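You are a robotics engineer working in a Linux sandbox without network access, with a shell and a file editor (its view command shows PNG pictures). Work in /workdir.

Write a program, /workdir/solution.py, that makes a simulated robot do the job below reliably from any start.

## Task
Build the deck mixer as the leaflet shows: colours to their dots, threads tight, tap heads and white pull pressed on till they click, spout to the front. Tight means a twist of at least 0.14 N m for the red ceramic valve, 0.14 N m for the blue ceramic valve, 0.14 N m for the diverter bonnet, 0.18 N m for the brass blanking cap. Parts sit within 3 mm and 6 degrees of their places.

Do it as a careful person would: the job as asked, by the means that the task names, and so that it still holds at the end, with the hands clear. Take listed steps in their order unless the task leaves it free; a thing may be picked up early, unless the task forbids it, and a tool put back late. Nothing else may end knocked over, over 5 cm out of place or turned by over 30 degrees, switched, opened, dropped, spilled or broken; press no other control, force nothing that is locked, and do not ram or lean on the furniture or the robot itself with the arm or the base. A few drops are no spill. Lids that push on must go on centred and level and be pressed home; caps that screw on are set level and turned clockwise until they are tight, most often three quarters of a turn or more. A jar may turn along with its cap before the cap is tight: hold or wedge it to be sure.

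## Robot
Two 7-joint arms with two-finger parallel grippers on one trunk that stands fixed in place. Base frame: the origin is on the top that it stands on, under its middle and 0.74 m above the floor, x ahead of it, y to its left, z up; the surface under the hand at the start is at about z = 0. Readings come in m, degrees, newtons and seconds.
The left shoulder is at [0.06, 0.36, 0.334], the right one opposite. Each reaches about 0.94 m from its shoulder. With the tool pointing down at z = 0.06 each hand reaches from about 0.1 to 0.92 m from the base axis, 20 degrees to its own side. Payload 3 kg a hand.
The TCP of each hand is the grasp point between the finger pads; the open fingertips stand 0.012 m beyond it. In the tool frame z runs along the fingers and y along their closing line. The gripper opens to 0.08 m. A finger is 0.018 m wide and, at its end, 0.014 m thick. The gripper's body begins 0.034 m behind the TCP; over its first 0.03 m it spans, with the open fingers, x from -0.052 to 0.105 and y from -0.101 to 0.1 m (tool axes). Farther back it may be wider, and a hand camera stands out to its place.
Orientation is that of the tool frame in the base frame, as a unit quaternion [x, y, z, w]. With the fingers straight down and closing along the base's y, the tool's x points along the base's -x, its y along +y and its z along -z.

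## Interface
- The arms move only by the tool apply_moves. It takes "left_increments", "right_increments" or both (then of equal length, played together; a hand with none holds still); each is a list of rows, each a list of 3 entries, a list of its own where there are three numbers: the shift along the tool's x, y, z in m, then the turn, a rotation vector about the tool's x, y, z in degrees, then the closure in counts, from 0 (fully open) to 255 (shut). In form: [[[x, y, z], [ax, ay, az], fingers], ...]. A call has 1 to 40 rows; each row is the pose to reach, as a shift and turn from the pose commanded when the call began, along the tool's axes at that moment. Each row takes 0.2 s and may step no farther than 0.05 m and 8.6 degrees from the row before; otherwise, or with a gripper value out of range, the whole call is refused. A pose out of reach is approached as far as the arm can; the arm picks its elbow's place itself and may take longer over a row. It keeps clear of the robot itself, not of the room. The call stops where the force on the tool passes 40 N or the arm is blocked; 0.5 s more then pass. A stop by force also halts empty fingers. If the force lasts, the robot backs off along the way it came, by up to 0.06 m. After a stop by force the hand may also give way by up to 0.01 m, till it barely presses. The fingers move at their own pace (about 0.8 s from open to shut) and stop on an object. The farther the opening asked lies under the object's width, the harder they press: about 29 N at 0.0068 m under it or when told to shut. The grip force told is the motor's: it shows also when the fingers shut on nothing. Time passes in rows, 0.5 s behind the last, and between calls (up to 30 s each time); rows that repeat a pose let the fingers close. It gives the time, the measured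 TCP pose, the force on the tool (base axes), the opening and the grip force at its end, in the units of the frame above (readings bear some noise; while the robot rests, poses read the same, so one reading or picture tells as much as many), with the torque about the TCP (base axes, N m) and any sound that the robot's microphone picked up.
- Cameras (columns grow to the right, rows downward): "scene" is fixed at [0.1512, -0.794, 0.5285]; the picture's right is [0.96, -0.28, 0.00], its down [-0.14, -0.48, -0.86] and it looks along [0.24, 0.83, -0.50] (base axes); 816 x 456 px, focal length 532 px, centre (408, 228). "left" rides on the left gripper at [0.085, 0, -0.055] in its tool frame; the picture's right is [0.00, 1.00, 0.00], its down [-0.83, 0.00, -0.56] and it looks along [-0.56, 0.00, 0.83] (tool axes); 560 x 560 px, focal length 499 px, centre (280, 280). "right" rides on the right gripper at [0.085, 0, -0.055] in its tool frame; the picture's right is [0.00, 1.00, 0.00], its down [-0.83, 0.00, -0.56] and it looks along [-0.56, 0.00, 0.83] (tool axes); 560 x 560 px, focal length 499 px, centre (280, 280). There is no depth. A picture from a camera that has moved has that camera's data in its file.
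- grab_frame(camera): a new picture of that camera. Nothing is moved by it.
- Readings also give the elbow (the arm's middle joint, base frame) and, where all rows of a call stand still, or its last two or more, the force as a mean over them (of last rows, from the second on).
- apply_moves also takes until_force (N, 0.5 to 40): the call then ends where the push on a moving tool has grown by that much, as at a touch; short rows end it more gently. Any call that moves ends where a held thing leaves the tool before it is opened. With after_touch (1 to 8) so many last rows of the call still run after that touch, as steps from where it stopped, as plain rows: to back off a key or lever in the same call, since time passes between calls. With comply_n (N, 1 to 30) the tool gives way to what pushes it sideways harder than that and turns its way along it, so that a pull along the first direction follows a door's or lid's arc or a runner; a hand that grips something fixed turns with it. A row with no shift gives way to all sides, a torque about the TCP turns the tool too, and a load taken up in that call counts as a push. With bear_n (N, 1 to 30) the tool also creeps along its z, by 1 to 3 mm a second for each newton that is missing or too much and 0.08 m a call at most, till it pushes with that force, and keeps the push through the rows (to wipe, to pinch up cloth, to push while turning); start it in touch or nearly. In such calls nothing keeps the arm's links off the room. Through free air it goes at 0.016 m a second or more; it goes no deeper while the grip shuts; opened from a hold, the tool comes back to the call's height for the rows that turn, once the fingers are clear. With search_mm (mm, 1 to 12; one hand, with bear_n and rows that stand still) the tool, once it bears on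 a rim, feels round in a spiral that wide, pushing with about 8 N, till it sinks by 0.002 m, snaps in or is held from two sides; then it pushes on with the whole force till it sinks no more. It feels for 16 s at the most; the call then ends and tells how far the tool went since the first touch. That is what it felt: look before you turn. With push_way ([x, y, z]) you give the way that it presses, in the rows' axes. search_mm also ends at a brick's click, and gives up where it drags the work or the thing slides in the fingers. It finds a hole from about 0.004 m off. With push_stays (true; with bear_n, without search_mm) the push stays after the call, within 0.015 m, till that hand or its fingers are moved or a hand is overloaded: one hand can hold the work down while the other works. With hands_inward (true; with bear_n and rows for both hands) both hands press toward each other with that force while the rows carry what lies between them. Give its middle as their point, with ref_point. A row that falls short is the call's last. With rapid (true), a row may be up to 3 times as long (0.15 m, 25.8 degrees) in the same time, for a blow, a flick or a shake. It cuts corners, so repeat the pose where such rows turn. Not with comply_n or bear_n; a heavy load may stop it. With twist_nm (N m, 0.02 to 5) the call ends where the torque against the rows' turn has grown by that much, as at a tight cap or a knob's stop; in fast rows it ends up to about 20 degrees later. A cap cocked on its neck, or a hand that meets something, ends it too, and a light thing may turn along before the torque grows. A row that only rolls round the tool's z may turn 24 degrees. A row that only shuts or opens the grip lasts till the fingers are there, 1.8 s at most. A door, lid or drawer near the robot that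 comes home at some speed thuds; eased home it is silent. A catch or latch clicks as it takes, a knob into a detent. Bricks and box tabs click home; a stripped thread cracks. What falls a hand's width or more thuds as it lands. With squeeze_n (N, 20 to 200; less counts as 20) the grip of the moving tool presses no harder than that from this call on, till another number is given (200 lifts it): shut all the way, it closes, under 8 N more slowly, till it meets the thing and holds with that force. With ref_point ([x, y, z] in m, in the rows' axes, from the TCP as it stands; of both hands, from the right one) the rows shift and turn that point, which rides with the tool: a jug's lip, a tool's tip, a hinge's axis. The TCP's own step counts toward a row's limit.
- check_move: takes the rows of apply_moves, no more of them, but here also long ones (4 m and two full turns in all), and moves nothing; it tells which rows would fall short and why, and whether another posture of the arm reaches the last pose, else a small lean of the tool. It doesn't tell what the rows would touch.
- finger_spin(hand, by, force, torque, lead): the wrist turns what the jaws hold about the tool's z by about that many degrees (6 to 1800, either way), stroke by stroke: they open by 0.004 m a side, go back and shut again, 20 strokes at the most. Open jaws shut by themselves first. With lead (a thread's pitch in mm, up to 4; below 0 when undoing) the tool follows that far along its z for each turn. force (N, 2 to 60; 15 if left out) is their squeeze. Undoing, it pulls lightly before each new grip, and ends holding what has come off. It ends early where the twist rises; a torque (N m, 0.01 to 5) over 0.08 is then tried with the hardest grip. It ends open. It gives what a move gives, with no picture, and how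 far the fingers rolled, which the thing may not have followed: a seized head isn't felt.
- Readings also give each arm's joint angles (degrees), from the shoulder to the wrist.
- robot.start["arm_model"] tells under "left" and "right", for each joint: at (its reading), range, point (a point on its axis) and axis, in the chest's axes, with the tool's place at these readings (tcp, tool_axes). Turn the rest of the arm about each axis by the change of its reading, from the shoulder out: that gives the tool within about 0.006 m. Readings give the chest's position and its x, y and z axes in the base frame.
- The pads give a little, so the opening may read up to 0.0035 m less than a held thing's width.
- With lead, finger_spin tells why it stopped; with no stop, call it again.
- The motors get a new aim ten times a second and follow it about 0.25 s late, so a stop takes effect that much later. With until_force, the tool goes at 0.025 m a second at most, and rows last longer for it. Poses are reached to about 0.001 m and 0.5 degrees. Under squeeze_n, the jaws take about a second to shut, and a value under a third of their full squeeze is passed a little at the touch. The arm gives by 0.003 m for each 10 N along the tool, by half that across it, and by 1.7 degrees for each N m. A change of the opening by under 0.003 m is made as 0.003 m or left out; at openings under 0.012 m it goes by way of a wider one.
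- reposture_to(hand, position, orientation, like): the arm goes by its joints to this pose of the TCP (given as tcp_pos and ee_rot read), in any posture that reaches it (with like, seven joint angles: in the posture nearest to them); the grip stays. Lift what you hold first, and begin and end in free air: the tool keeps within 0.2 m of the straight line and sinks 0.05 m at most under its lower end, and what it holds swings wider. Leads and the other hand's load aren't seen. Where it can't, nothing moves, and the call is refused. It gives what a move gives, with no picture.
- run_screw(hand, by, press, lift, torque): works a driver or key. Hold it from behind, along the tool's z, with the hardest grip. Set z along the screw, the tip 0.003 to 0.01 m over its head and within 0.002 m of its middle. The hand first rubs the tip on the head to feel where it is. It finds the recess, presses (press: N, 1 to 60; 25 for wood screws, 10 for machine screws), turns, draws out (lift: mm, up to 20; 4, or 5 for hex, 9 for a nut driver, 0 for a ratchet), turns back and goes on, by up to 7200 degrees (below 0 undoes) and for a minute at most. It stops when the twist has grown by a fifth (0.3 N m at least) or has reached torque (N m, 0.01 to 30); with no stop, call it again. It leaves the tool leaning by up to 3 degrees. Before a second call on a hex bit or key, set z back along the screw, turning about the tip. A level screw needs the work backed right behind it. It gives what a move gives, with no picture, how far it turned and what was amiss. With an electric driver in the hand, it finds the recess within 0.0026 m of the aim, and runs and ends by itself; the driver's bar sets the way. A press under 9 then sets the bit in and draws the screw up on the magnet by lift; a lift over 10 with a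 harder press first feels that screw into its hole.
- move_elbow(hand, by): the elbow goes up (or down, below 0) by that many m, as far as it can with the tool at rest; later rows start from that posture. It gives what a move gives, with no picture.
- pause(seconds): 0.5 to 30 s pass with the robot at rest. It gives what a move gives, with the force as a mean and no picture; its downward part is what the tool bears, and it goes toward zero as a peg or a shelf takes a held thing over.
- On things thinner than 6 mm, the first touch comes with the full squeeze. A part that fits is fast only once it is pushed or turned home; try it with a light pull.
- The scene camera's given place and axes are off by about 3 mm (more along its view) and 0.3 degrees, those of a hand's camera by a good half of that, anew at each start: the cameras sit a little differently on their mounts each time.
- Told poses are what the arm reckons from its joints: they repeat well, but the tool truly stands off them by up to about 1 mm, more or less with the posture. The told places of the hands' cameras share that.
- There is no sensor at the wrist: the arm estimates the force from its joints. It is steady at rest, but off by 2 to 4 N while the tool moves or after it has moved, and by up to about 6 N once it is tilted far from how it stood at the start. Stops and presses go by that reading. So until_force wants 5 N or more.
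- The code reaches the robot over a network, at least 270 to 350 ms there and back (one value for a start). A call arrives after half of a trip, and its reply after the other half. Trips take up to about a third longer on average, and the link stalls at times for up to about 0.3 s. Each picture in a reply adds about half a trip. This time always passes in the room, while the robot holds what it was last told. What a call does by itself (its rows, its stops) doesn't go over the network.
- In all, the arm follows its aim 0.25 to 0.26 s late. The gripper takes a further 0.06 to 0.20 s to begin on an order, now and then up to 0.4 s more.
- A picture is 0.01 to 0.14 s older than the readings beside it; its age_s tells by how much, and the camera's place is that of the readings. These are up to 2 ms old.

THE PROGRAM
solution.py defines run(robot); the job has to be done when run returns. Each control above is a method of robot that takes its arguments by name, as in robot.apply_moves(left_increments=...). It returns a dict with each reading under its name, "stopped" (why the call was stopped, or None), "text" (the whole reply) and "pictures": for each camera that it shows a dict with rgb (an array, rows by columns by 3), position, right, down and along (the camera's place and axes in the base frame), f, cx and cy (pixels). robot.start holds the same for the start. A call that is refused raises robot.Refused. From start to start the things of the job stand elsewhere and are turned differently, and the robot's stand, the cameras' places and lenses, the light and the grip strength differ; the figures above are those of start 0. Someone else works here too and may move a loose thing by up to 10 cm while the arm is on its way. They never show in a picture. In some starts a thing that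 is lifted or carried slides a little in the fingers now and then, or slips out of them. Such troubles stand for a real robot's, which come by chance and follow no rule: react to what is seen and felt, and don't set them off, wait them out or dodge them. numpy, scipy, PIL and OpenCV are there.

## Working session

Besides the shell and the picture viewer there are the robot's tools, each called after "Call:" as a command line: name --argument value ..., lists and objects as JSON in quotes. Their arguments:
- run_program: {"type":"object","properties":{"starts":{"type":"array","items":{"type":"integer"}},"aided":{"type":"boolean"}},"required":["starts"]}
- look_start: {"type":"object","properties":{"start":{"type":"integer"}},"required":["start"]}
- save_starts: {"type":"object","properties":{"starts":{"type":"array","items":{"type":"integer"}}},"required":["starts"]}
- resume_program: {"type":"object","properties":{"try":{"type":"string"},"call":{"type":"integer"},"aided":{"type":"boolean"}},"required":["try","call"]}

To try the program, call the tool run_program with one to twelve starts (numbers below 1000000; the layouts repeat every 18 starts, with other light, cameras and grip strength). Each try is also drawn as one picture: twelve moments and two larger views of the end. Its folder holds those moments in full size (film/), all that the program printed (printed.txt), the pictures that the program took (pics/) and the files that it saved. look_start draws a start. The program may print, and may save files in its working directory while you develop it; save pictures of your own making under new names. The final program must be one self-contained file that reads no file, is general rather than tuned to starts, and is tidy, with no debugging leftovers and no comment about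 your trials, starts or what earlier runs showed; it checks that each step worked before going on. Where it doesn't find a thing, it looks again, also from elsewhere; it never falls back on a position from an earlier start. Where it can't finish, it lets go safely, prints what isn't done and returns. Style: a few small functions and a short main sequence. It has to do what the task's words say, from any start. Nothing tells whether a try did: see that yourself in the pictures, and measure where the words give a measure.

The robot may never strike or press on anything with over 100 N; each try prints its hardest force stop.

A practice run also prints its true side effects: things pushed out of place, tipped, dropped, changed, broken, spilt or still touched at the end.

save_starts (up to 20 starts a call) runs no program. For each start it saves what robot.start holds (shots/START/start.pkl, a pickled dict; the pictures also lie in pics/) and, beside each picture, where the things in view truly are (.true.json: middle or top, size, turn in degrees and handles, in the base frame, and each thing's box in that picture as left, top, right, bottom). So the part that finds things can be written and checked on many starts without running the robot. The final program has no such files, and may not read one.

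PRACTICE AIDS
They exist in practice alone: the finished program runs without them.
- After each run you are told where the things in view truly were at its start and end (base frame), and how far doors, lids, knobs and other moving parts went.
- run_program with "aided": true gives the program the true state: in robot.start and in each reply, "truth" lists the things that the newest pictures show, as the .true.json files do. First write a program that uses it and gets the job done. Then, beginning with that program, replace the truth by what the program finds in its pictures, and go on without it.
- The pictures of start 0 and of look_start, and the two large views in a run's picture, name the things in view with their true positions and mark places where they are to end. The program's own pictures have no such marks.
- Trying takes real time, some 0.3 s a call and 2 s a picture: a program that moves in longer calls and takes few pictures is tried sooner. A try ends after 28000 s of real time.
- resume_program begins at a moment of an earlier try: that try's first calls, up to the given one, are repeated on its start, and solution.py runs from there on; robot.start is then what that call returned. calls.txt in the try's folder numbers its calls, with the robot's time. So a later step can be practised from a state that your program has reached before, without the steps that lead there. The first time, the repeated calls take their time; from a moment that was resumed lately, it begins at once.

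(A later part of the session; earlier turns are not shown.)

```bash
cd /workdir; tail -n 20 src/b_parts.py; sed -n 1,60p src/c_arm.py; cat src/f_plan.py
```

```text
        return (MAT_HALF - np.abs((points - self.mat[0]) @ self.mat[1])[..., :2]).min(-1)

    def ground(self, points):
        return MAT_TOP * (self.mat_depth(points) > 0)

    def update(self, without=None):
        clouds = [lattice(np.arange(-0.13, 0.08, 0.02), [-0.04, 0, 0.04], np.arange(0, 0.11, 0.02))]  # the clamp
        clouds += [part.points for part in self.loose if part is not without]
        if self.leaflet:
            clouds.append(self.leaflet[0] + LEAFLET[::11] @ self.leaflet[1].T)
            clouds.append(self.mat[0] + BEYOND @ self.mat[1].T)
        else:
            clouds.append(lattice(np.arange(0.46, 0.7, 0.03), np.arange(-0.8, 0.8, 0.03), [0.1, 0.265]))
        if self.body:
            clouds.append(self.body[0] + np.r_[DECK_TOP[::5], DECK_TOP[::7] - UP * 0.016] @ self.body[1].T)
            clouds += [part.points for part in self.assembly]
        if self.holder is not None:
            clouds += [self.holder + ring(0.018, z, 24) for z in (0.01, 0.024)]
        self.points = np.concatenate(clouds)
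        self.tree = cKDTree(self.points)


# ------------------------------------------------------------------ the arms

CAMERA_PLACE = np.array([0.085, 0.0, -0.055])
CAMERA_ALONG = np.array([-0.562, 0.0, 0.827])
FINGERTIP = 0.0115
# Boxes in the tool frame: centre and half size in mm, and their turn about the tool's y.
HAND_BOXES = [((0, 0, -52), (22, 103, 18), 0), ((0, 0, -90), (31, 105, 22), 0), ((0, 0, -135), (45, 98, 23), 0),
              ((-38, 0, -63), (16, 22, 19), 0), ((92, 0, -66), (14, 16, 14), -34), ((55, 0, -82), (30, 8, 8), -20)]
EASY_POSTURE = np.array([15.0, 10.0, 0.0, 130.0, 0.0, 45.0, 0.0])
OVERHEAD = np.array([0.0, -25.0, 0.0, 140.0, 0.0, 65.0])
PARKED = np.array([0.0, -30.0, 0.0, 65.0, 0.0, 60.0, 0.0])
UNFLIPPED = [-360, -360, -360, -360, -132, -6, -360], [360, 360, 360, 360, 132, 360, 360]  # the wrist never folds over
ROOMY = 0.03  # with less clearance than this the links are moved along straight, checked lines only
JOINT_WEIGHT = np.array([1.0, 1.0, 0.8, 0.8, 0.5, 0.5, 0.3])


def hand_boxes(opening, load=()):
    side = opening / 2 / MM
    fingers = [((0, s * (side + y), z), half, 0) for s in (-1, 1)
               for y, z, half in ((7, 2.3, (9, 7, 9.2)), (14, -11, (10, 6, 4.5)), (18, -25, (10.5, 9, 9.5)))]
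    boxes = HAND_BOXES + fingers + list(load)
    return [(np.array(c) * MM, np.array(h) * MM, turn([0, 1, 0], a)) for c, h, a in boxes]


def hand_clearance(p, R, boxes, points):
    """Least distance, up to 0.03 m, between the points and the hand at each of the poses p, R."""
    p, R = np.reshape(p, (-1, 3)), np.reshape(R, (-1, 3, 3))
    gap = np.full(len(p), 0.03)
    for i in range(len(p)):
        local = (points - p[i]) @ R[i]
        local = local[(np.abs(local[:, :2]).max(1) < 0.16) & (np.abs(local[:, 2]) < 0.19)]
        for centre, half, axes in boxes if len(local) else ():
            out = np.abs((local - centre) @ axes) - half
            out = out[(out[:, 0] < 0.03) & (out[:, 1] < 0.03) & (out[:, 2] < 0.03)]
            if len(out):
                gap[i] = min(gap[i], (np.linalg.norm(np.maximum(out, 0), axis=1) + np.minimum(out.max(1), 0)).min())
    return gap


def hand_floor(p, R, boxes):
    """The lowest corner of every box of the hand, as (poses, boxes, 3)."""
    p, R = np.reshape(p, (-1, 1, 3)), np.reshape(R, (-1, 3, 3))
    corners = []
    for centre, half, axes in boxes:
        A = R @ axes
        corners.append(R @ centre - np.einsum('nij,nj->ni', A, half * np.where(A[:, 2] < 0, -1, 1)))
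    return p + np.stack(corners, 1)


class Chain:
    """Kinematics of one arm, and spheres that cover it."""

    def __init__(self, model, chest):
        self.at = np.array(model['at'])
        self.low, self.high = np.clip(np.array(model['range']).T, *UNFLIPPED)
        self.point, self.axis = np.array(model['point']) + chest, unit(np.array(model['axis']))
        self.tcp, self.axes = np.array(model['tcp']) + chest, np.array(model['tool_axes']).T
        self.cross = np.array([np.cross(np.eye(3), a) for a in self.axis])


# ------------------------------------------------------------------ choosing grasps

HOVER = 0.06  # the hand looks from this far back along its fingers before it closes in
REGRASP = 300  # what it costs to have to put a part down and take it anew
# A pose for an arm to work in: it closes in from `back` with this opening and load, and then may roll by `sweep`.
Option = namedtuple('Option', 'cost arm p R opening back load sweep', defaults=(HOVER, (), 0))
# The arm travels to `posture`; from there it goes straight through the poses of `way`, the last being the hover.
Plan = namedtuple('Plan', 'cost option posture way')


def near(bench, p):
    return bench.points[np.linalg.norm(bench.points - p, axis=1) < 0.35]


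def way_in(bench, option, posture):
    """A roomy posture from which a straight line leads to the hover pose, and that line; or None."""
    arm, R = option.arm, option.R
    hover = option.p - R[:, 2] * option.back
    shoulder = min((a.chain.point[0] for a in (arm, arm.other)), key=lambda s: np.linalg.norm(s - hover))
    away, boxes = heading(hover - shoulder), hand_boxes(option.opening, option.load)
    for swerve, rise in ((0, 0.6), (-40, 0.6), (40, 0.6), (0, 1.5), (-75, 0.6), (75, 0.6)):
        q, direction = posture[None], turn(UP, away + swerve) @ unit(np.array([1, 0, rise]))
        for p in hover + np.arange(0, 0.25, 0.015)[:, None] * direction:
            q, good = arm.chain.solve(p, R, q)
            gap = arm.link_clearance(q, PARKED)[0]
            if not good[0] or gap < 0 or hand_clearance(p, R, boxes, near(bench, p))[0] < 0.004:
                break
            if gap >= ROOMY:
                return q[0], [(p, R), (hover, R)]


def cheapest(bench, options):
    """A plan for the best option that keeps clear of everything, or None."""
    best, gaps = Plan(np.inf, None, None, None), {}
    for option in sorted(options, key=lambda option: option.cost):
        cost, arm, p, R, opening, back, load, sweep = option
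        if cost + 10 > best.cost:
            break
        poses = [(p, R @ turn(UP, roll)) for roll in np.arange(sweep, 0, -10)]
        poses += [(p - R[:, 2] * back * k, R) for k in (0, 0.1, 0.25, 0.5, 1)]
        key = (p.tobytes(), R.tobytes(), back, sweep)
        if key not in gaps:
            gaps[key] = hand_clearance(*zip(*poses), hand_boxes(opening, load), near(bench, p)).min()
        cost += np.interp(gaps[key], [0.002, 0.006, 0.012], [150, 30, 0])
        if gaps[key] > 0.002 and cost + 10 < best.cost:
            for strain, posture in arm.postures(poses[:-4:5] + poses[-1:])[:2]:
                entry = way_in(bench, option, posture) if cost + strain < best.cost else None
                if entry:
                    best = Plan(cost + strain, option, *entry)
    return best if best.option else None


def headroom(bench, p, R, opening):
    """How far the fingers, and the rest of the hand, are above the ground."""
    corners = hand_floor(p, R, hand_boxes(opening))[0]
    height = corners[:, 2] - MAT_TOP * (bench.mat_depth(corners) > -0.012)
    return np.array([height[len(HAND_BOXES):].min(), height[:len(HAND_BOXES)].min()])


def stands_flat(bench, part):
    return part.tilt < 5 and abs(bench.mat_depth(part.foot)) > part.kind.base + 0.001


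def standing_grasps(bench, part, fine):
    """Grasps as (cost, p, R, opening); those without cost hold the part ready to be fitted."""
    kind, opening, inverted = part.kind, 2 * part.kind.radius + (0.012 if fine else 0.014), part.tilt > 90
    foot, axis = (part.foot + part.axis * kind.height, -part.axis) if inverted else (part.foot, part.axis)
    pitches = range(-45, 40, 5) if fine else (0, -12, 12, -22, 22, -32, 32, -42)
    for yaw, pitch in lattice(range(-180, 180, 5 if fine else 15), pitches):
        R, p = tool(yaw, pitch), foot + axis * (kind.grip - FINGERTIP) + UP * FINGERTIP
        tipping = 1000 * abs(R[:, 1] @ axis)  # jaws that close across a lean can flip the part
        if pitch == 0 and stands_flat(bench, part):
            yield 0, p, R, opening
        elif not inverted:
            yield REGRASP + angle(R[:, 2], -axis) + tipping, p, R, opening
        elif abs(pitch) > 20:  # so that it can be laid on its side
            yield 3 * REGRASP - 3 * abs(pitch) + tipping, p, R, opening


def lying_grasps(part, fine):
    """Grasps across a lying part, leaning so far toward its top that it can be stood up; or others, just to move it."""
    kind, skews = part.kind, range(-36, 37, 6) if fine else range(-24, 25, 12)
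    for quarter, skew, pitch in lattice((0, 90, 180, 270), skews, range(-48, 37, 6)):
        R = tool(heading(part.axis) + quarter + skew, pitch)
        slack, moving = 0.014 + 0.02 * np.sin(np.radians(abs(skew))), 2 * REGRASP + 3 * abs(skew) + abs(pitch)
        askew = angle(R[:, 2], -part.axis) - (40 if quarter == 0 else 48)  # what no lean of the hand makes up for
        if quarter % 180 == 0 and askew < 16 and skew == 0:
            yield REGRASP + 6 * max(askew, 0), part.foot + part.axis * kind.side_grip, R, 2 * kind.radius + slack
        elif pitch % 12 == 0 and quarter % 180 == 0:
            for share, extra in ((1, 0), (0.35, 80))[:1 + fine]:
                yield moving + extra, part.foot + part.axis * kind.side_grip * share, R, 2 * kind.radius + slack
        elif pitch % 12 == 0:
            yield moving + 60, part.middle, R, kind.height + slack + 0.004


def grasp_options(bench, part, fitting_costs, fine=False, limit=np.inf):
    """The arms' options for taking the part; an arm that cannot fit it will have to put it down for the other."""
    if part.kind is SPOUT:
        grasps = [(0, part.foot + part.axes @ [-0.005, 0, SPOUT.grip], part.axes @ tool(yaw), 0.04) for yaw in (180, 0)]
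    else:
        grasps = lying_grasps(part, fine) if part.lies else standing_grasps(bench, part, fine)
    for cost, p, R, opening in (grasp for grasp in grasps if grasp[0] < limit):
        fingers, rest = headroom(bench, p, R, opening)
        rise = max(0, 0.0015 - fingers)
        if rest + rise > 0.004:
            for arm, fitting in fitting_costs.items():
                for back, extra in ((HOVER, 0), (0.036, 40)) if fitting < limit else ():
                    yield Option((cost or fitting) + extra + 3000 * rise * (not part.lies), arm, p + UP * rise, R, opening, back)
```

```bash
cd /workdir; cat src/g_work.py
```

```text
# ------------------------------------------------------------------ looking

VANTAGES = [(0.34, 0.0), (0.3, -0.03), (0.33, 0.03)]  # where the cameras sweep over the bench: x, and a shift in y


def look(arm):
    return View(arm.call('grab_frame', camera=arm.hand)['pictures'][arm.hand], arm)


def examine(arm, find, thorough=False):
    """What `find` makes of the hand's picture; if it finds nothing, or to be thorough, with pictures from either side."""
    p, R, views = arm.p, arm.R, [look(arm)]
    found = None if thorough else find(views)
    if found:
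        return found
    for shift in (-0.05 * R[:, 1], 0.05 * R[:, 1]):
        if arm.can_shift(shift):
            arm.move(p + shift, R, speed=0.1, settle=2)
            views.append(look(arm))
            arm.move(p, R, speed=0.1, settle=2)
    return find(views)


def sweep(bench):
    """Pictures of the whole bench from above, each time from other places. They also calibrate the cameras."""
    (x, shift), views = VANTAGES[bench.sweeps % len(VANTAGES)], []
    bench.sweeps += 1
    middle = bench.mat[0][1] if bench.mat else -0.04
    for arm, ys in zip(bench.arms, np.linspace(0.49, -0.49, 8).reshape(2, 4) + middle + shift):
        poses = [(np.array([x, y, 0.42]) - tool(0, pitch) @ CAMERA_PLACE, tool(0, pitch))
                 for pitch, way in ((-22, 1), (-50, -1)) for y in ys[::way]]
        if not any(arm.go(posture) for _, posture in arm.postures(poses[::-1])[:2]):
            raise Trouble('no clear way to look at the bench')
        arm.set_opening(0.08)
        arm.stay(3)
        for pose in poses:
            arm.move(*pose, settle=2)
            views.append(look(arm))
        arm.camera_shift = arm.camera_shift + np.median([camera_error(view) for view in views[-len(poses):]], 0)
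        arm.mat_tone = mat_tone(views[-len(poses):])
    return views


def survey(bench):
    """Finds the mat, the body, the leaflet and the parts that are still to be fitted; looks again if any is missing."""
    wanted = [step.kind for step in STEPS[len(bench.fitted):]]
    for _ in range(2):
        views = sweep(bench)
        bench.mat = find_mat(views)
        bench.body = find_body(views, bench)
        bench.leaflet = find_leaflet(views, bench)
        bench.loose = find_parts(views, bench, wanted)
        bench.holder = next((part.foot for part in bench.loose if part.kind is SPOUT and not part.lies), bench.holder)
        bench.update()
        if len(bench.loose) == len(wanted):
            break


def check_grip(arm, view):
    """Makes sure that the fingers still hold their part, and notes where it lies in them."""
    held = arm.held if arm.held.kind is SPOUT else in_fingers(view, arm.held)
    if not held or arm.opening < 0.003:
        raise Trouble(f'the {arm.held.kind.name} is not in the fingers as it should be')
    arm.held = held


def check_body(arm, others=(), thorough=False):
    if not examine(arm, lambda views: relocate_body(views, arm.bench, others), thorough):
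        raise Trouble('the mixer body is not where it was')


# ------------------------------------------------------------------ handling parts

SQUEEZE = 30
SHY = 0.005  # planned poses stop this far over a surface; the rest of the way is felt


def reach(bench, options, taking=None):
    """Brings an arm to the hover pose of the best option that it truly reaches, and returns that option; or None."""
    options = list(options)
    for _ in range(4):
        bench.update(without=taking)
        plan = cheapest(bench, options)
        bench.update()
        if plan is None:
            break
        option, arm = plan.option, plan.option.arm
        if arm.go(plan.posture) and arm.reaches(plan.way + [(option.p, option.R)]):
            if not arm.held:
                arm.set_opening(option.opening)
            arm.move(*plan.way[-1], speed=0.1, settle=3)
            arm.way_out = plan.way[::-1]
            return option
        options = [o for o in options if o.arm is not arm or np.trace(o.R.T @ option.R) < 2.85]


def must(option, what):
    if option is None:
        raise Trouble(f'no arm has a clear way to {what}')
    return option


def close_in(arm, p, R, back=HOVER):
    """Goes from the hover pose along the fingers to this pose, slowly at the end. Returns by how much it fell short."""
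    arm.way_out[0] = (p - R[:, 2] * back, R)
    arm.move(p - R[:, 2] * 0.034, R, speed=0.06)
    if not arm.move(p - R[:, 2] * 0.004, R, speed=0.025, until_force=10):
        arm.move(p, R, speed=0.008, settle=1, until_force=10)
    return np.linalg.norm(arm.p - p)


def back_off(arm):
    arm.move(*arm.way_out[0], speed=0.08, settle=2)


def let_go(arm, slack=0.008):
    arm.held = None
    arm.set_opening(arm.opening + slack)
    arm.stay(3)


def squared(held):
    """The part as the flat pads leave it: centred between them, and along them or across them."""
    axis = unit(held.axis * ([0, 1, 0] if abs(held.axis[1]) > 0.7 else [1, 0, 1]))
    return Part(held.kind, held.middle * [1, 0, 1] - axis * held.kind.height / 2, swing(held.axis, axis) @ held.axes)


def take(bench, part, costs):
    """Picks a loose part up and returns the arm; or None, if a close look shows that it needs another grasp."""
    kind = part.kind
    option = must(reach(bench, grasp_options(bench, part, costs), part)
                  or reach(bench, grasp_options(bench, part, costs, fine=True), part), 'the ' + kind.name)
    arm, tricky = option.arm, part.tilt > 1 or angle(option.R[:, 2], -UP) > 15
    seen = examine(arm, lambda views: seen_closely(views, bench, part), tricky)
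    if not seen:
        raise Trouble(f'the {kind.name} is not where it was')
    bench.loose[bench.loose.index(part)] = seen
    pointer = 0 if kind is SPOUT else 2
    spin = turn(UP, (heading(seen.axes[:, pointer]) - heading(part.axes[:, pointer])) * (part.lies or kind is SPOUT))
    p, R = seen.middle + spin @ (option.p - part.middle), spin @ option.R
    p[2] += max(0, 0.0015 - headroom(bench, p, R, option.opening)[0])
    bench.update(without=seen)
    gap = hand_clearance(p, R, hand_boxes(option.opening), near(bench, p))[0]
    if np.linalg.norm(p - option.p) > 0.012 or angle(seen.axis, part.axis) > 15 or gap < 0.001:
        return None
    if close_in(arm, p, R, option.back) > 0.003:
        raise Trouble(f'the fingers met something on their way to the {kind.name}')
    arm.shut(SQUEEZE)
    arm.held = squared(seen.seen_from(arm.p, arm.R))
    bench.loose.remove(seen)
    back_off(arm)
    check_grip(arm, look(arm))
    return arm


def free_spots(bench):
    """Flat places on the bench, far from other things and handy for both arms; the best come first."""
    spots = lattice(np.arange(0.2, 0.5, 0.015), np.arange(-0.36, 0.361, 0.015), [0.0])
    room = np.minimum(cKDTree(bench.points[:, :2]).query(spots[:, :2])[0], np.abs(bench.mat_depth(spots)) + 0.02)
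    spots[:, 2] = bench.ground(spots)
    chosen = []
    for i in np.argsort(0.05 * np.linalg.norm(spots - [0.36, 0, 0], axis=1) - np.minimum(room, 0.075)):
        if room[i] > 0.038 and all(np.linalg.norm(spots[i] - other) > 0.06 for other in chosen):
            chosen.append(spots[i])
    return chosen[:10]


def next_grasp_cost(bench, part, costs):
    """What it would cost to take the part so that it is a step nearer to being fitted."""
    plan = cheapest(bench, grasp_options(bench, part, costs, limit=REGRASP * (1 + part.lies)))
    return plan.cost if plan else 4 * REGRASP


def resting_options(arm, costs, level, leeway):
    """Poses that set the held part down on a free spot, about upright or level, where it can well be taken anew."""
    bench, held, opening, ahead = arm.bench, arm.held, arm.opening + 0.012, {}
    tilts = {pitch: abs(held.carried_by(0, tool(0, pitch)).tilt - 90 * level) for pitch in range(-60, 46, 3)}
    for spot in free_spots(bench):
        for yaw, pitch in lattice(range(-180, 180, 30), [pitch for pitch, tilt in tilts.items() if tilt < leeway]):
            R = tool(yaw, pitch)
            part = held.carried_by(0, R)
            p = spot - (part.middle if level else part.foot) * [1, 1, 0] - UP * part.points[:, 2].min()
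            fall = max(0, *([0.001, 0.004] - headroom(bench, p, R, opening)))  # where the hand gets to the ground first
            if fall < (0.008 if level else 0.002):
                key = (*spot, yaw * level)
                if key not in ahead:
                    axis = unit(part.axis * [1, 1, 0]) if level else UP
                    foot = spot + level * (UP * held.kind.radius - axis * held.kind.height / 2)
                    ahead[key] = next_grasp_cost(bench, Part(held.kind, foot, frame(axis)), costs)
                yield Option(8 * tilts[pitch] + 20 * fall / MM + ahead[key], arm, p + UP * (SHY + fall), R, opening, HOVER, arm.load)


def put_down(arm, costs):
    """Sets the held part down where it can be taken anew: upright if the hand can lean that far."""
    bench = arm.bench
    bench.update()
    options = (reach(bench, resting_options(arm, costs, *way)) for way in ((False, 20), (True, 25), (True, 90)))
    option = must(next(filter(None, options), None), 'a free spot')
    arm.move(option.p + UP * 0.008, option.R, speed=0.05)
    arm.move(option.p - UP * 0.008, option.R, speed=0.008, until_force=6)
    part = arm.held.carried_by(arm.p, arm.R)
    axis = unit(part.axis * [1, 1, 0]) if part.lies else UP
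    part = Part(part.kind, part.middle - axis * part.kind.height / 2, frame(axis))
    part.foot[2] += bench.ground(part.middle) - part.points[:, 2].min()
    bench.loose.append(part)
    let_go(arm, 0.012)
    back_off(arm)


# ------------------------------------------------------------------ fitting parts

def fitting_options(arm, held, foot):
    """Poses that hold the part upright with its foot at this place."""
    upright, yaws = swing(held.axis, -UP), range(-180, 180, 15)
    if held.kind is SPOUT:
        yaws = [heading(arm.bench.body[1][:, 0]) - heading(tool(0) @ upright @ held.axes[:, 0])]
    for yaw in yaws:
        R = tool(yaw) @ upright
        yield Option(abs(yaw) / 10, arm, foot - R @ held.foot + UP * SHY, R, held.kind.width + 0.008)


def release_point(bench, step, held):
    """Where the held part's foot is let go: on its rest, or as near to that as the fingers can follow."""
    return bench.on_body(step.site, max(step.rest, step.rim + 1 + (FINGERTIP - held.foot[2]) / MM))


def site_options(arm, step):
    """Poses at the step's site, as if the arm brought the part there."""
    held = Part(step.kind, UP * step.kind.grip, tool(180 * (step.kind is SPOUT)))
    return list(fitting_options(arm, held, release_point(arm.bench, step, held)))


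def fitting_costs(bench, step):
    """What it would cost each arm to fit the step's part; at REGRASP it had better leave that to the other arm."""
    plans = [cheapest(bench, site_options(arm, step)) for arm in bench.arms]
    costs = [plan.cost if plan else 1000 for plan in plans]
    return {arm: min(REGRASP, 1 + 2.5 * (cost - min(costs))) for arm, cost in zip(bench.arms, costs)}


def fetch(bench, step):
    """Has an arm hold the step's part ready to be fitted; it is put down and taken anew as often as that needs."""
    bench.update()
    costs = fitting_costs(bench, step)
    for _ in range(7):
        parts = [part for part in bench.loose if part.kind is step.kind]
        if not parts:
            raise Trouble(f'no {step.kind.name} is to be seen')
        arm = take(bench, min(parts, key=lambda part: np.linalg.norm(part.foot - bench.on_body(step.site))), costs)
        if arm and (step.kind is SPOUT or angle(arm.held.axis, -UP) < 6 and costs[arm] < REGRASP):
            return arm
        if arm:
            put_down(arm, costs)
    raise Trouble(f'the {step.kind.name} cannot be got upright into the fingers')


def insert(arm, step):
    """Lowers the held part into its place; where it catches on an edge, the hand feels for the way in or aims anew."""
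    bench = arm.bench
    option = must(reach(bench, fitting_options(arm, arm.held, release_point(bench, step, arm.held))), 'the mixer body')
    for _ in range(3):
        check_grip(arm, look(arm))
        check_body(arm, thorough=step.kind is SPOUT)
        foot = release_point(bench, step, arm.held)
        option = max(fitting_options(arm, arm.held, foot), key=lambda o: np.trace(o.R.T @ option.R))
        p, R, travel = option.p - UP * SHY, option.R, bench.on_body(step.site, step.top)[2] - foot[2]
        arm.way_out[0] = (option.p + UP * HOVER, R)
        arm.move(*arm.way_out[0])
        arm.move(p + UP * (travel + 0.005), R, speed=0.04, settle=2, until_force=12)
        arm.move(p - UP * 0.001, R, speed=0.008, until_force=8)
        if arm.p[2] - p[2] > 0.0025:
            arm.stay(5, bear_n=8, search_mm=3)
        if arm.p[2] - p[2] < (play(step) - 0.5) * MM:
            return
        back_off(arm)
    raise Trouble(f'the {step.kind.name} does not go in')


def play(step):
    """How many mm too high the step's part may seem to be; the spout's shiny collar is hard to gauge."""
    return 7 if step.kind is SPOUT else 3


def inspect(arm, step):
    """Books the step's part as the hovering hand sees it: fitted, if it has come to rest in its place, or else loose again."""
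    bench = arm.bench
    part = examine(arm, lambda views: on_site(views, bench, step), step.kind is SPOUT)
    if part:
        square = part.tilt < 8 and (step.kind is not SPOUT or abs(heading(part.axes[:, 0])) < 5)
        if square and part.foot[2] < (step.rest + play(step)) * MM or step.kind is SEAL:
            bench.fitted.append(Part(step.kind, np.r_[np.array(step.site) * MM, part.foot[2]], np.eye(3)))
        else:
            bench.loose.append(part.carried_by(*bench.body))
    return part


def place(bench, step):
    """Puts the step's part in its place, and sees that it sits there."""
    count = len(bench.fitted)
    for _ in range(3):
        arm = fetch(bench, step)
        insert(arm, step)
        let_go(arm)
        back_off(arm)
        if not inspect(arm, step):
            raise Trouble(f'the {step.kind.name} is not to be seen in its place')
        if len(bench.fitted) > count:
            return
    raise Trouble(f'the {step.kind.name} does not settle in its place')


def rolled_from(start, now):
    """By how many degrees a tool that points down has turned clockwise."""
    return (heading(start[:, 0]) - heading(now[:, 0]) + 90) % 360 - 90


def twist_borne(arm, opening):
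    """Leans on the thread by a few degrees and lets go. Returns the twist that it bore."""
    def twists(degrees):
        for _ in range(5):
            arm.roll(degrees, 1)
            yield arm.read('ft_torque')[2]

    loaded = np.mean(list(twists(1.5)))
    arm.set_opening(opening)
    arm.stay(3)
    return loaded - np.mean(list(twists(0)))


def screw(bench, step):
    """Turns the part clockwise, stroke by stroke, till it has twice borne more than the twist that makes it tight."""
    opening, height = 2 * step.kind.radius + 0.008, step.seat + min(step.kind.grip / MM, 20)  # a valve by its hexagon
    option = must(reach(bench, [
        Option(abs(yaw - stroke / 2) / 10 + 120 - stroke, arm, bench.on_body(step.site, height + 3), tool(yaw), opening,
               sweep=stroke + 8) for stroke in (120, 60) for yaw in range(-180, 180, 6) for arm in bench.arms]), 'the thread')
    arm, R, stroke, rolled, proofs = option.arm, option.R, option.sweep - 8, 0, 0
    check_body(arm)
    p = bench.on_body(step.site, height)
    if close_in(arm, p, R) > 0.004:
        raise Trouble(f'the fingers met something on their way to the {step.kind.name}')
    for _ in range(45):
        arm.shut(170 * step.twist)  # a grip that slips before the thread is overstrained
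        idle = arm.read('ft_torque')[2]
        stiff = arm.roll(stroke - rolled, 8, twist_nm=0.3) or arm.read('ft_torque')[2] - idle > 0.16
        rolled = (rolled_from(R, arm.R) + 4) % 60 - 4  # going back by sixths keeps the jaws on flats
        proofs += stiff and twist_borne(arm, opening) > step.twist + 0.04
        arm.set_opening(opening)
        arm.stay(2)
        arm.roll(rolled - rolled_from(R, arm.R), 16)
        if np.linalg.norm(arm.p - p) > 0.0012 or angle(arm.R[:, 2], -UP) > 0.8:
            arm.move(p, R @ turn(UP, rolled), settle=1)
        if proofs == 2:
            return arm
    raise Trouble(f'the {step.kind.name} does not get tight')


def clicked(bench):
    return any('snap' in arm.heard for arm in bench.arms)


def press(bench, step):
    """Presses the part home with the fingertips, harder and harder till it clicks; a seal lightly, with one finger."""
    opening, aside, forces = (0.04, 0.026, [8]) if step.kind is SEAL else (0, 0, [12, 18, 24, 30])
    top = max(step.rim, step.rest + step.kind.height / MM) + FINGERTIP / MM
    option = must(reach(bench, [
        Option(abs(yaw) / 10, arm, bench.on_body(step.site, top + 6) - tool(yaw)[:, 1] * aside, tool(yaw), opening)
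        for yaw in range(-180, 180, 15) for arm in bench.arms]), 'the ' + step.kind.name)
    arm, R = option.arm, option.R
    check_body(arm)
    p = bench.on_body(step.site, top) - R[:, 1] * aside
    close_in(arm, p + UP * 0.004, R)
    arm.move(p - UP * 0.005, R, speed=0.008, until_force=7)
    for force in forces:
        if not clicked(bench):
            arm.stay(8, bear_n=force)
    if step.kind is not SEAL and not clicked(bench):
        raise Trouble(f'the {step.kind.name} does not click')
    return arm


def drive_home(bench, step):
    """Screws or presses the part down onto its seat where it needs that, and sees that it got there."""
    if step.rest == step.seat and bench.fitted[-1].foot[2] < (step.seat + play(step)) * MM:
        return
    arm = screw(bench, step) if step.twist else press(bench, step)
    back_off(arm)
    bench.fitted.pop()
    part = inspect(arm, step)
    if not part or part.foot[2] > (step.seat + play(step)) * MM or part.tilt > 8:
        raise Trouble(f'the {step.kind.name} is not down on its seat')


# ------------------------------------------------------------------ the job

# Heights in mm: `top` is where the part's foot may first meet something, `rim` what stops the fingers,
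# `rest` where the part comes to rest when let go, and `seat` where it has to end. `twist` makes a thread tight.
Step = namedtuple('Step', 'kind site top rim rest seat twist', defaults=(0,))
STEPS = [Step(SEAL, HOT, 52, 52, 36, 36), Step(SEAL, COLD, 52, 52, 36, 36),
         Step(RED_VALVE, HOT, 52, 52, 51, 46, 0.14), Step(BLUE_VALVE, COLD, 52, 52, 51, 46, 0.14),
         Step(PISTON, DIVERTER, 54, 54, 36, 36), Step(CHECK, OUTLET, 53, 53, 36, 36),
         Step(BONNET, DIVERTER, 79, 0, 48, 44, 0.14), Step(CAP, OUTLET, 60, 0, 47.5, 43, 0.18),
         Step(SHROUD, HOT, 91, 0, 36, 36), Step(SHROUD, COLD, 91, 0, 36, 36),
         Step(RED_HEAD, HOT, 91, 0, 83, 78), Step(BLUE_HEAD, COLD, 91, 0, 83, 78), Step(PULL, DIVERTER, 79, 0, 72, 71),
         Step(SPOUT, MIDDLE, 61, 0, 36, 36)]


def free_hands(bench):
    """Backs the hands out of what they were at, and puts down whatever they still hold."""
    for arm in bench.arms:
        if not arm.held or arm.opening < 0.003:
            let_go(arm)
        if arm.way_out:
            back_off(arm)
        if arm.held:
            put_down(arm, dict.fromkeys(bench.arms, 1))


def take_stock(bench, step):
    """After a mishap: sees whether the step's part is on its site, and if not, surveys the bench anew."""
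    option = bench.leaflet and reach(bench, [option for arm in bench.arms for option in site_options(arm, step)])
    if not (option and inspect(option.arm, step)):
        survey(bench)


def carry_out(bench, number, step):
    """Does one step of the leaflet, with fresh tries after mishaps. Tells whether it is done."""
    for arm in bench.arms:
        arm.heard = ''
    for attempt in range(6):
        try:
            if attempt:
                free_hands(bench)
                del bench.fitted[number:]
            if attempt or not number:
                take_stock(bench, step)
            if len(bench.fitted) == number:
                place(bench, step)
            drive_home(bench, step)
            return True
        except Trouble as trouble:
            print(f'{step.kind.name}: {trouble}')
    return False


def stand_back(bench):
    """Frees the hands and parks the arms, as far as that can be done safely."""
    for action in [lambda: free_hands(bench)] + [lambda arm=arm: arm.travel(PARKED) for arm in bench.arms]:
        try:
            action()
        except Trouble as trouble:
            print(f'standing back: {trouble}')


def run(robot):
    bench, readings = Bench(), dict(robot.start)
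    bench.arms = [Arm(robot, hand, readings, bench) for hand in ('left', 'right')]
    for arm in bench.arms:  # up over the leaflet, and back from it
        high = arm.p * [1, 1, 0] + UP * 0.36
        arm.way_out = [(high, arm.R), (np.minimum(high, [0.46, 1, 1]), arm.R)]
    for number, step in enumerate(STEPS):
        if not carry_out(bench, number, step):
            print('Not done:', ', '.join(step.kind.name for step in STEPS[number:]))
            break
    else:
        print('The mixer is built.')
    stand_back(bench)
```

```bash
cd /workdir; cat src/d_view.py; cat dev/trace.py
```

```text
# ------------------------------------------------------------------ pictures

CAUTION = 0.012  # how dearly an edge fit pays for straying from what was expected
TONE_AXES = np.float32([[1 / 3, 1, 0], [1 / 3, -1, 1], [1 / 3, 0, -1]])  # brightness, red over green, green over blue
# How each material looks beside the mat, as a mixture of (per cent, mean tone, spread of tone), in hundredths.
#LOOKS
SUREST = [1.5 if name == 'mirror' else 4 for name in MATERIALS]  # what mirrors the ground looks much like a shadow
ANYTHING = 0.25  # the likelihood of a tone that belongs to nothing known
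BARE, MAT = len(MATERIALS), len(MATERIALS) + 1


def likelihood(tones, material):
    total = ANYTHING
    for share, *rest in np.float32(LOOKS[material]).reshape(-1, 7) / 100:
        mean, spread = np.reshape(rest, (2, 3))
        total = total + share / spread.prod() / 15.75 * np.exp(((tones - mean) ** 2) @ (-0.5 / spread ** 2))
    return total


class View:
    """A picture of a hand's camera. Its colours are kept as logarithms, so that light and cast merely shift them."""

    def __init__(self, picture, arm):
        self.arm, self.p, self.R, self.opening = arm, arm.p, arm.R, arm.opening
        self.held = [arm.held.carried_by(arm.p, arm.R)] if arm.held else []
        self.place = np.array(picture['position'])
        self.axes = unit(np.array([picture['right'], picture['down'], picture['along']]))
        self.f, self.centre = picture['f'], np.array([picture['cx'], picture['cy']]) - 0.5
        self.rgb, self.size = picture['rgb'], np.array(picture['rgb'].shape[1::-1])

    @property
    def tone(self):
        return cv2.log(cv2.GaussianBlur(np.float32(self.rgb), (0, 0), 0.8) + 30)

    @property
    def eye(self):
        return self.place + self.R @ self.arm.camera_shift

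    @cached_property
    def clear(self):
        """The pixels that the fingers leave free."""
        mask = np.pad(np.ones(self.size[::-1] - 2, np.uint8), 1)
        for centre, half, axes in hand_boxes(self.opening)[len(HAND_BOXES):]:
            corners = self.project(self.p + (centre + (half + 0.0015) * lattice(*[(-1, 1)] * 3)) @ self.R.T)
            cv2.fillConvexPoly(mask, cv2.convexHull(np.int32(corners)), 0)
        return mask

    @cached_property
    def evidence(self):
        """For each pixel, in thirtieths: the log odds of each material against the ground, of bare ground, of the mat."""
        tones = self.tone @ TONE_AXES - self.arm.mat_tone
        mat, wood, *others = (likelihood(tones, material) for material in ['mat', 'wood'] + MATERIALS)
        ground = np.log(mat + wood - ANYTHING)
        layers = [np.clip(np.log(other) - ground, -3, surest) for other, surest in zip(others, SUREST)]
        layers += [np.minimum(0, ground - 1) * 1.7, np.tanh(np.log(mat / wood))]
        return np.dstack([np.int8(np.round(30 * layer) * self.clear) for layer in layers])

    def odds(self, points, materials):
        return self.evidence[(*self.cells(points), materials)] / np.float32(30)

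    def covered(self, points):
        """The pixels within the points' outline."""
        mask, points = np.zeros_like(self.clear), points[(points - self.eye) @ self.axes[2] > 0.03]
        if len(points):
            cv2.fillConvexPoly(mask, cv2.convexHull(np.int32(self.project(points))), 1)
        return mask > 0

    def disregard(self, pixels, keep=('brass', 'red', 'green')):
        """Takes the evidence, but for that of some materials, out of pixels that show no bare ground behind the parts."""
        self.evidence[pixels] *= [name in keep for name in MATERIALS + ['bare', 'mat']]

    def project(self, points):
        local = (points - self.eye) @ self.axes.T
        return self.centre + self.f * local[..., :2] / np.maximum(local[..., 2:], 0.01)

    def cells(self, points):
        """Row and column of the points' pixels; outside the picture, those of its blank border."""
        pixels = np.clip(self.project(points) + 0.5, 0, self.size - 1).astype(int)
        return pixels[..., 1], pixels[..., 0]

    def sees(self, points, things=()):
        """Which points are in the picture, and hidden neither by the things nor by the fingers and what they hold."""
        pixels = self.project(points)
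        seen = ((pixels > 3) & (pixels < self.size - 4)).all(1)
        start, toward = (points - self.p) @ self.R, (self.eye - points) @ self.R
        for centre, half, axes in hand_boxes(self.opening)[len(HAND_BOXES):]:
            low, high = np.sort([(centre + side * (half + 0.0008) - start) / toward for side in (-1, 1)], 0)
            seen &= (low.max(1) > high.min(1)) | (high.min(1) < 0)
        for thing in [*things, *self.held]:
            seen[seen] = ~thing.hides(points[seen], self.eye)
        return seen


def sprite(view, skin, p, R):
    """What the view would show of a painted shape: its nearest point in each cell of a grid, and bare ground round it.

    Returns these points in the shape's frame, their materials, and the area in mm2 that each stands for.
    """
    origin, axes = view.axes @ (p - view.eye), view.axes @ R
    local = origin + skin[:, :3] @ axes.T
    flat, depth = local[:, :2] / np.maximum(local[:, 2:], 0.01), local[:, 2].mean()
    low, high = flat.min(0), flat.max(0)
    cell = np.sqrt((high - low).prod() * 14 / len(skin))
    cells = np.int32((flat - low) / cell) + 2
    nearest, order = np.full(cells.max(0)[::-1] + 3, -1), np.argsort(-local[:, 2])
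    nearest[cells[order, 1], cells[order, 0]] = order
    shown = nearest[nearest >= 0]
    solid = cv2.fillConvexPoly(np.zeros(nearest.shape, np.uint8), cv2.convexHull(cells[shown]), 1)
    rim = low + (np.argwhere(cv2.dilate(solid, np.ones((3, 3))) > solid)[:, ::-1] - 1.5) * cell
    points = np.r_[skin[shown, :3], (np.c_[rim, np.ones(len(rim))] * depth - origin) @ axes]
    return points, np.r_[shown_as(skin[shown], (view.eye - p) @ R, R[2]), np.full(len(rim), BARE)], (cell * depth / MM) ** 2


def match(views, skin, p, R):
    """How well the pictures show the shape at each of the poses p, R, which all lie near the first."""
    score = 0
    for view in views:
        points, materials, area = sprite(view, skin, p[0], R[0])
        score = score + view.odds(p[:, None] + points @ np.swapaxes(R, 1, 2), materials).sum(1) * area / len(views)
    return score


TRIALS = np.random.default_rng(0).normal(size=(120, 6)) * np.linspace(0, 1.3, 120)[:, None]
TRIALS[::2, 3:5] = 0


def search(views, skin, pivot, p, R, spread, settle=lambda p, R: (p, R, 0)):
    """Feels for the best match, shifting the shape and turning it about its pivot by about spread (mm and degrees).

    settle lets the poses come to rest, and tells what share of its score each loses. Returns the score and the pose.
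    """
    for scale in (1, 0.7, 0.5, 0.35, 0.25, 0.15):
        steps = np.r_[TRIALS, -TRIALS[1:]] * spread * scale
        Rs = Rotation.from_rotvec(steps[:, 3:], degrees=True).as_matrix() @ R
        ps, Rs, loss = settle(p + R @ pivot + steps[:, :3] * MM - Rs @ pivot, Rs)
        scores = match(views, skin, ps, Rs)
        best = np.argmax(scores - loss * abs(scores[0]))
        p, R = ps[best], Rs[best]
    return scores[best], p, R


def edge_profiles(view, points, tangents, pivot, axes, span):
    """How fast the edge points move across their edges with each motion, and the picture's edges along those ways."""
    pixels = view.project(points)
    along = unit(view.project(points + 1e-4 * tangents) - pixels)
    across = along[:, ::-1] * [1, -1]
    motions = [a * MM for a in axes.T] + [np.cross(a, points - pivot) * np.radians(1) for a in axes.T]
    rates = np.array([((view.project(points + 0.01 * m) - pixels) * across).sum(1) * 100 for m in motions])
    strips = pixels[:, None] + np.arange(-span, span + 0.1, 0.5)[:, None] * across[:, None]
    tone = view.tone
    tones = sum(cv2.remap(tone, np.float32(strips + k * along[:, None]), None, cv2.INTER_LINEAR, borderMode=cv2.BORDER_REPLICATE)
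                for k in (-1.5, 0, 1.5)) / 3
    contrast = np.linalg.norm(tones[:, 3:] - tones[:, :-3], axis=2)
    return rates.T, (contrast >= cv2.dilate(contrast, np.ones((1, 5)))) * contrast ** 2 / (contrast ** 2 + 0.05 ** 2)


def snap(sights, axes, spread):
    """Moves an edge model onto the pictures' edges. Each sight is a view with edge points and their directions.

    The model may shift along the axes and turn about them, by about spread (mm and degrees).
    Returns the motion as a shift and a rotation, and the share of the edges that were met.
    """
    sights = [sight for sight in sights if len(sight[1]) > 20]
    if not sights:
        return np.zeros(3), np.eye(3), 0.0
    pivot = np.concatenate([points for _, points, _ in sights]).mean(0)
    span = int(max((2.5 * max(spread[:3]) + 1) * MM * view.f / np.linalg.norm(pivot - view.eye) for view, _, _ in sights)) + 6
    rates, peaks = (np.concatenate(v) for v in zip(*(edge_profiles(*sight, pivot, axes, span) for sight in sights)))
    rates = (rates * spread).T
    trials = np.random.default_rng(0).normal(size=(80, 6)) * np.linspace(0, 1.6, 80)[:, None]
    rows, pairs = np.tile(np.float32(np.arange(len(peaks))), (80, 1)), (rates[:, None] * rates).reshape(36, -1)
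    for width in np.geomspace(max(span / 7, 1.2), 0.9, 5):
        gaps = (np.arange(peaks.shape[1])[:, None] - np.arange(peaks.shape[1])) / 2
        kernel = np.exp(-0.5 * (gaps / width) ** 2)
        table = np.float32(np.dstack([peaks @ kernel, peaks @ (kernel * gaps)]))
        for _ in range(4):
            columns = np.float32(2 * (trials @ rates + span) - 1.5)
            met, pull = cv2.remap(table, columns, rows, cv2.INTER_LINEAR).transpose(2, 0, 1) / len(peaks)
            stiffness = 2 * CAUTION * width ** 2 / (1 + trials ** 2)
            normal = (met @ pairs.T).reshape(-1, 6, 6) + stiffness[:, None] * np.eye(6)
            trials += 1.3 * np.linalg.solve(normal, (pull @ rates.T - stiffness * trials)[..., None])[..., 0]
    best = np.argmax(met.sum(1) - CAUTION * np.log1p(trials ** 2).sum(1))
    shift, spin = (trials[best] * spread).reshape(2, 3) @ axes.T
    spin = Rotation.from_rotvec(spin, degrees=True).as_matrix()
    return pivot + shift * MM - spin @ pivot, spin, met[best].sum()


# The outline of a finger pad's face as the hand's camera sees it: the tool's x and z in mm.
PAD = np.array([(6.7, 11.2), (2.9, 11.9), (2.4, 9.7), (-2.8, 12.1), (-7.5, 10.3), (-8.5, 5.5), (-4.8, 0.8), (-8.4, 0.7),
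                (-8.2, -5.8)])


def along_lines(corners, step):
    """Points along a chain of straight lines, short of its corners, and the lines' directions."""
    shares = [np.linspace(0.12, 0.88, int(np.linalg.norm(b - a) / step) + 1)[:, None] for a, b in zip(corners, corners[1:])]
    return (np.concatenate([a + k * (b - a) for a, b, k in zip(corners, corners[1:], shares)]),
            np.concatenate([unit(b - a) + 0 * k for a, b, k in zip(corners, corners[1:], shares)]))


def camera_error(view):
    """How far the camera sits from where it is thought to, in the tool's axes; the open fingers show it."""
    face = np.insert(PAD, 1, 0, axis=1)
    points, tangents = along_lines(np.r_[[face[0] + [0, 9, 0]], face, [face[-1] + [0, 8, 0]]] * MM, 0.0007)
    points, tangents = (np.r_[v, v * [1, -1, 1]] @ view.R.T for v in (points + [0, view.opening / 2, 0], tangents))
    shift = np.zeros(3)
    for spread in (2.5, 1.5, 0.5):
        shift += snap([(view, view.p + points + shift, tangents)], view.R, [spread] * 3 + [0] * 3)[0]
    return -shift @ view.R


def sight(view, points, tangents, things=()):
    seen = view.sees(points, things)
    return view, points[seen], tangents[seen]


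def fit_edges(views, parts, axes, spread, others=()):
    """The motion that takes the parts, as one, onto their edges in the pictures, and the share of edges that it meets."""
    p, R = np.zeros(3), np.eye(3)
    for scale in (1, 0.6):
        moved = [part.carried_by(p, R) for part in parts]
        sights = [sight(view, *map(np.concatenate, zip(*(part.edges(view.eye) for part in moved))), moved + list(others))
                  for view in views]
        shift, spin, met = snap(sights, axes, np.array(spread) * scale)
        p, R = shift + spin @ p, spin @ R
    return p, R, met


def mat_tone(views):
    """The tone of the green mat in one camera's pictures."""
    tones = np.concatenate([view.tone[::4, ::4].reshape(-1, 3) for view in views]) @ TONE_AXES
    return np.median(tones[(tones[:, 1] < -0.15) & (tones[:, 2] > 0)], 0)
# ---- development logging only
import pickle, time, signal, sys, traceback, functools
np.set_printoptions(precision=4, suppress=True, linewidth=250)
LOG, OUT, DEPTH, STATE = [], [None], [0], {}
def say(*a):
    if OUT[0] is None: OUT[0] = open('trace.txt', 'w')
    print('  ' * DEPTH[0] + ' '.join(str(x) for x in a), file=OUT[0], flush=True)
def pack(p): return p and (p.kind.name, p.foot.copy(), p.axes.copy())
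def show(x):
    if isinstance(x, Part): return '<%s foot %s mid %s tilt %.1f hd %.0f>' % (x.kind.name, (x.foot / MM).round(1), (x.middle / MM).round(1), x.tilt, heading(x.axes[:, 0 if x.kind is SPOUT else 2]))
    if isinstance(x, Arm): return x.hand
    if isinstance(x, Step): return '%s@%s' % (x.kind.name, x.site)
    if isinstance(x, Option): return '<c%.0f %s p %s yaw %.0f lean %.0f>' % (x.cost, x.arm.hand, (x.p / MM).round(1), heading(-x.R[:, 0]), angle(x.R[:, 2], -UP))
    if isinstance(x, dict): return {show(k): show(v) for k, v in x.items()}
    if isinstance(x, (float, np.floating)): return round(float(x), 4)
    if isinstance(x, (int, bool, np.bool_, type(None), str)): return x
    if isinstance(x, list) and x and isinstance(x[0], View): return '%d views' % len(x)
    return '.'
QUIET = ('head pan', 'stops so far', 'left_', 'right_', 'chest', 'clock', 'stopped', 'left joints', 'right joints')
_call = Arm.call
def call(self, control, **a):
    STATE['n'] = STATE.get('n', 0) + 1
    try: rep = _call(self, control, **a)
    except Trouble as t: say('REFUSED', t, self.q, np.round(a.get('like', 0)), self.p, a.get('position')); raise
    STATE['clock'] = self.readings['clock']
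    extra = [l for l in rep['text'].split('\n') if l and not l.startswith(QUIET)]
    opts = {k: v for k, v in a.items() if k in ('until_force', 'twist_nm', 'bear_n', 'search_mm', 'squeeze_n')}
    if control != 'grab_frame' and (opts or rep['stopped'] or extra):
        say('    t%.0f' % STATE['clock'], self.hand[0], control[:5], opts, (self.p / MM).round(1), 'yaw %.1f' % heading(-self.R[:, 0]), 'F', self.read('wrist_force'), 'Tz', self.read('ft_torque')[2], 'w', self.opening, 'g', self.read('gripper_force'), (rep['stopped'] or '')[:110], ' | '.join(extra)[:200])
    if control == 'grab_frame':
        P = dict(rep['pictures'][self.hand]); P.pop('rgb'); b = self.bench
        f, names = sys._getframe(1), []
        while f: names.append(f.f_code.co_name); f = f.f_back
        tag = '/'.join(n for n in names[::-1] if n in TRACED + ['sweep'])
        LOG.append(dict(tag=tag, P=P, hand=self.hand, p=self.p, R=self.R, opening=self.opening, q={x.hand: x.q for x in b.arms}, truth=rep.get('truth'), clock=STATE['clock'],
                        held=pack(self.held), shift=self.camera_shift.copy(), mat_tone=self.mat_tone, body=b.body, mat=b.mat, leaflet=b.leaflet, holder=b.holder,
                        loose=[pack(x) for x in b.loose], fitted=[pack(x) for x in b.fitted], step=STATE.get('step')))
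        if 'sweep' not in tag:
            T = sorted((t for t in rep.get('truth') or [] if 'yaw' in t), key=lambda t: np.linalg.norm(t['centre'] - self.p - self.R[:, 2] * 0.04))
            T = [t for t in T if 'body' not in t['name']][:1] + [t for t in T if 'body' in t['name']][:1]
            say('    pic %d t%.0f' % (len(LOG) - 1, STATE['clock']), [(t['name'], (np.array(t['centre']) / MM).round(1).tolist(), t['foot_top_z'], t['yaw'], t['tilt']) for t in T])
    return rep
Arm.call = call
TRACED = 'survey take_stock free_hands stand_back carry_out place fetch fitting_costs take put_down insert inspect drive_home screw press twist_borne reach close_in check_grip check_body seen_closely on_site in_fingers relocate_body colour_share'.split()
LEAVES = 'fitting_costs reach close_in twist_borne seen_closely in_fingers relocate_body colour_share'.split()
def traced(name):
    f = globals()[name]
    def g(*a, **k):
        t0 = time.process_time(); args = [s for s in map(show, a) if s != '.']
        if name == 'carry_out': STATE['step'] = a[1]
        if name not in LEAVES: say(name, *args, 't%.0f' % STATE.get('clock', 0))
        DEPTH[0] += 1
        try: r = f(*a, **k)
        except Trouble as t:
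            DEPTH[0] -= 1; say('!!', name, 'TROUBLE', t); raise
        DEPTH[0] -= 1
        if name == 'survey':
            b = a[0]
            for n in ('mat', 'body', 'leaflet'): say('  ', n, getattr(b, n)[0] / MM, 'yaw %.2f' % heading(getattr(b, n)[1][:, 0]))
            for x in b.loose: say('  ', show(x))
            say('   cameras', [x.camera_shift / MM for x in b.arms])
        more = ['body', a[1].body[0] / MM, 'yaw %.2f' % heading(a[1].body[1][:, 0]), 'met %.2f' % STATE['met']] if name == 'relocate_body' else ['met %.2f' % STATE['met']] if name in ('colour_share',) else []
        if name == 'reach' and r: more = [r.arm.q.round(0)]
        if name in LEAVES or r is not None: say(name, '->', show(r), *more, 'cpu %.1f' % (time.process_time() - t0))
        return r
    g.__name__ = name; globals()[name] = g
for _name in TRACED: traced(_name)
_fit_edges = fit_edges
def fit_edges(*a, **k):
    r = _fit_edges(*a, **k); STATE['met'] = r[2]
    if sys._getframe(1).f_code.co_name in ('in_fingers', 'sharpened') and STATE.get('step') is not None: say('met %.2f' % r[2])
    return r
def _alarm(*a): raise SystemExit('watchdog')
_run = run
def run(robot):
    signal.signal(signal.SIGALRM, _alarm); signal.alarm(7000)
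    t0 = time.time()
    try: _run(robot)
    except BaseException: say(traceback.format_exc()); print(traceback.format_exc()[-600:])
    say('END clock', STATE.get('clock'), 'calls', STATE.get('n'), 'pics', len(LOG), 'cpu %.0f real %.0f' % (time.process_time(), time.time() - t0))
    pickle.dump(dict(model=robot.start.get('arm_model'), chest=robot.start['chest position'], log=LOG), open('log.pkl', 'wb'))
```

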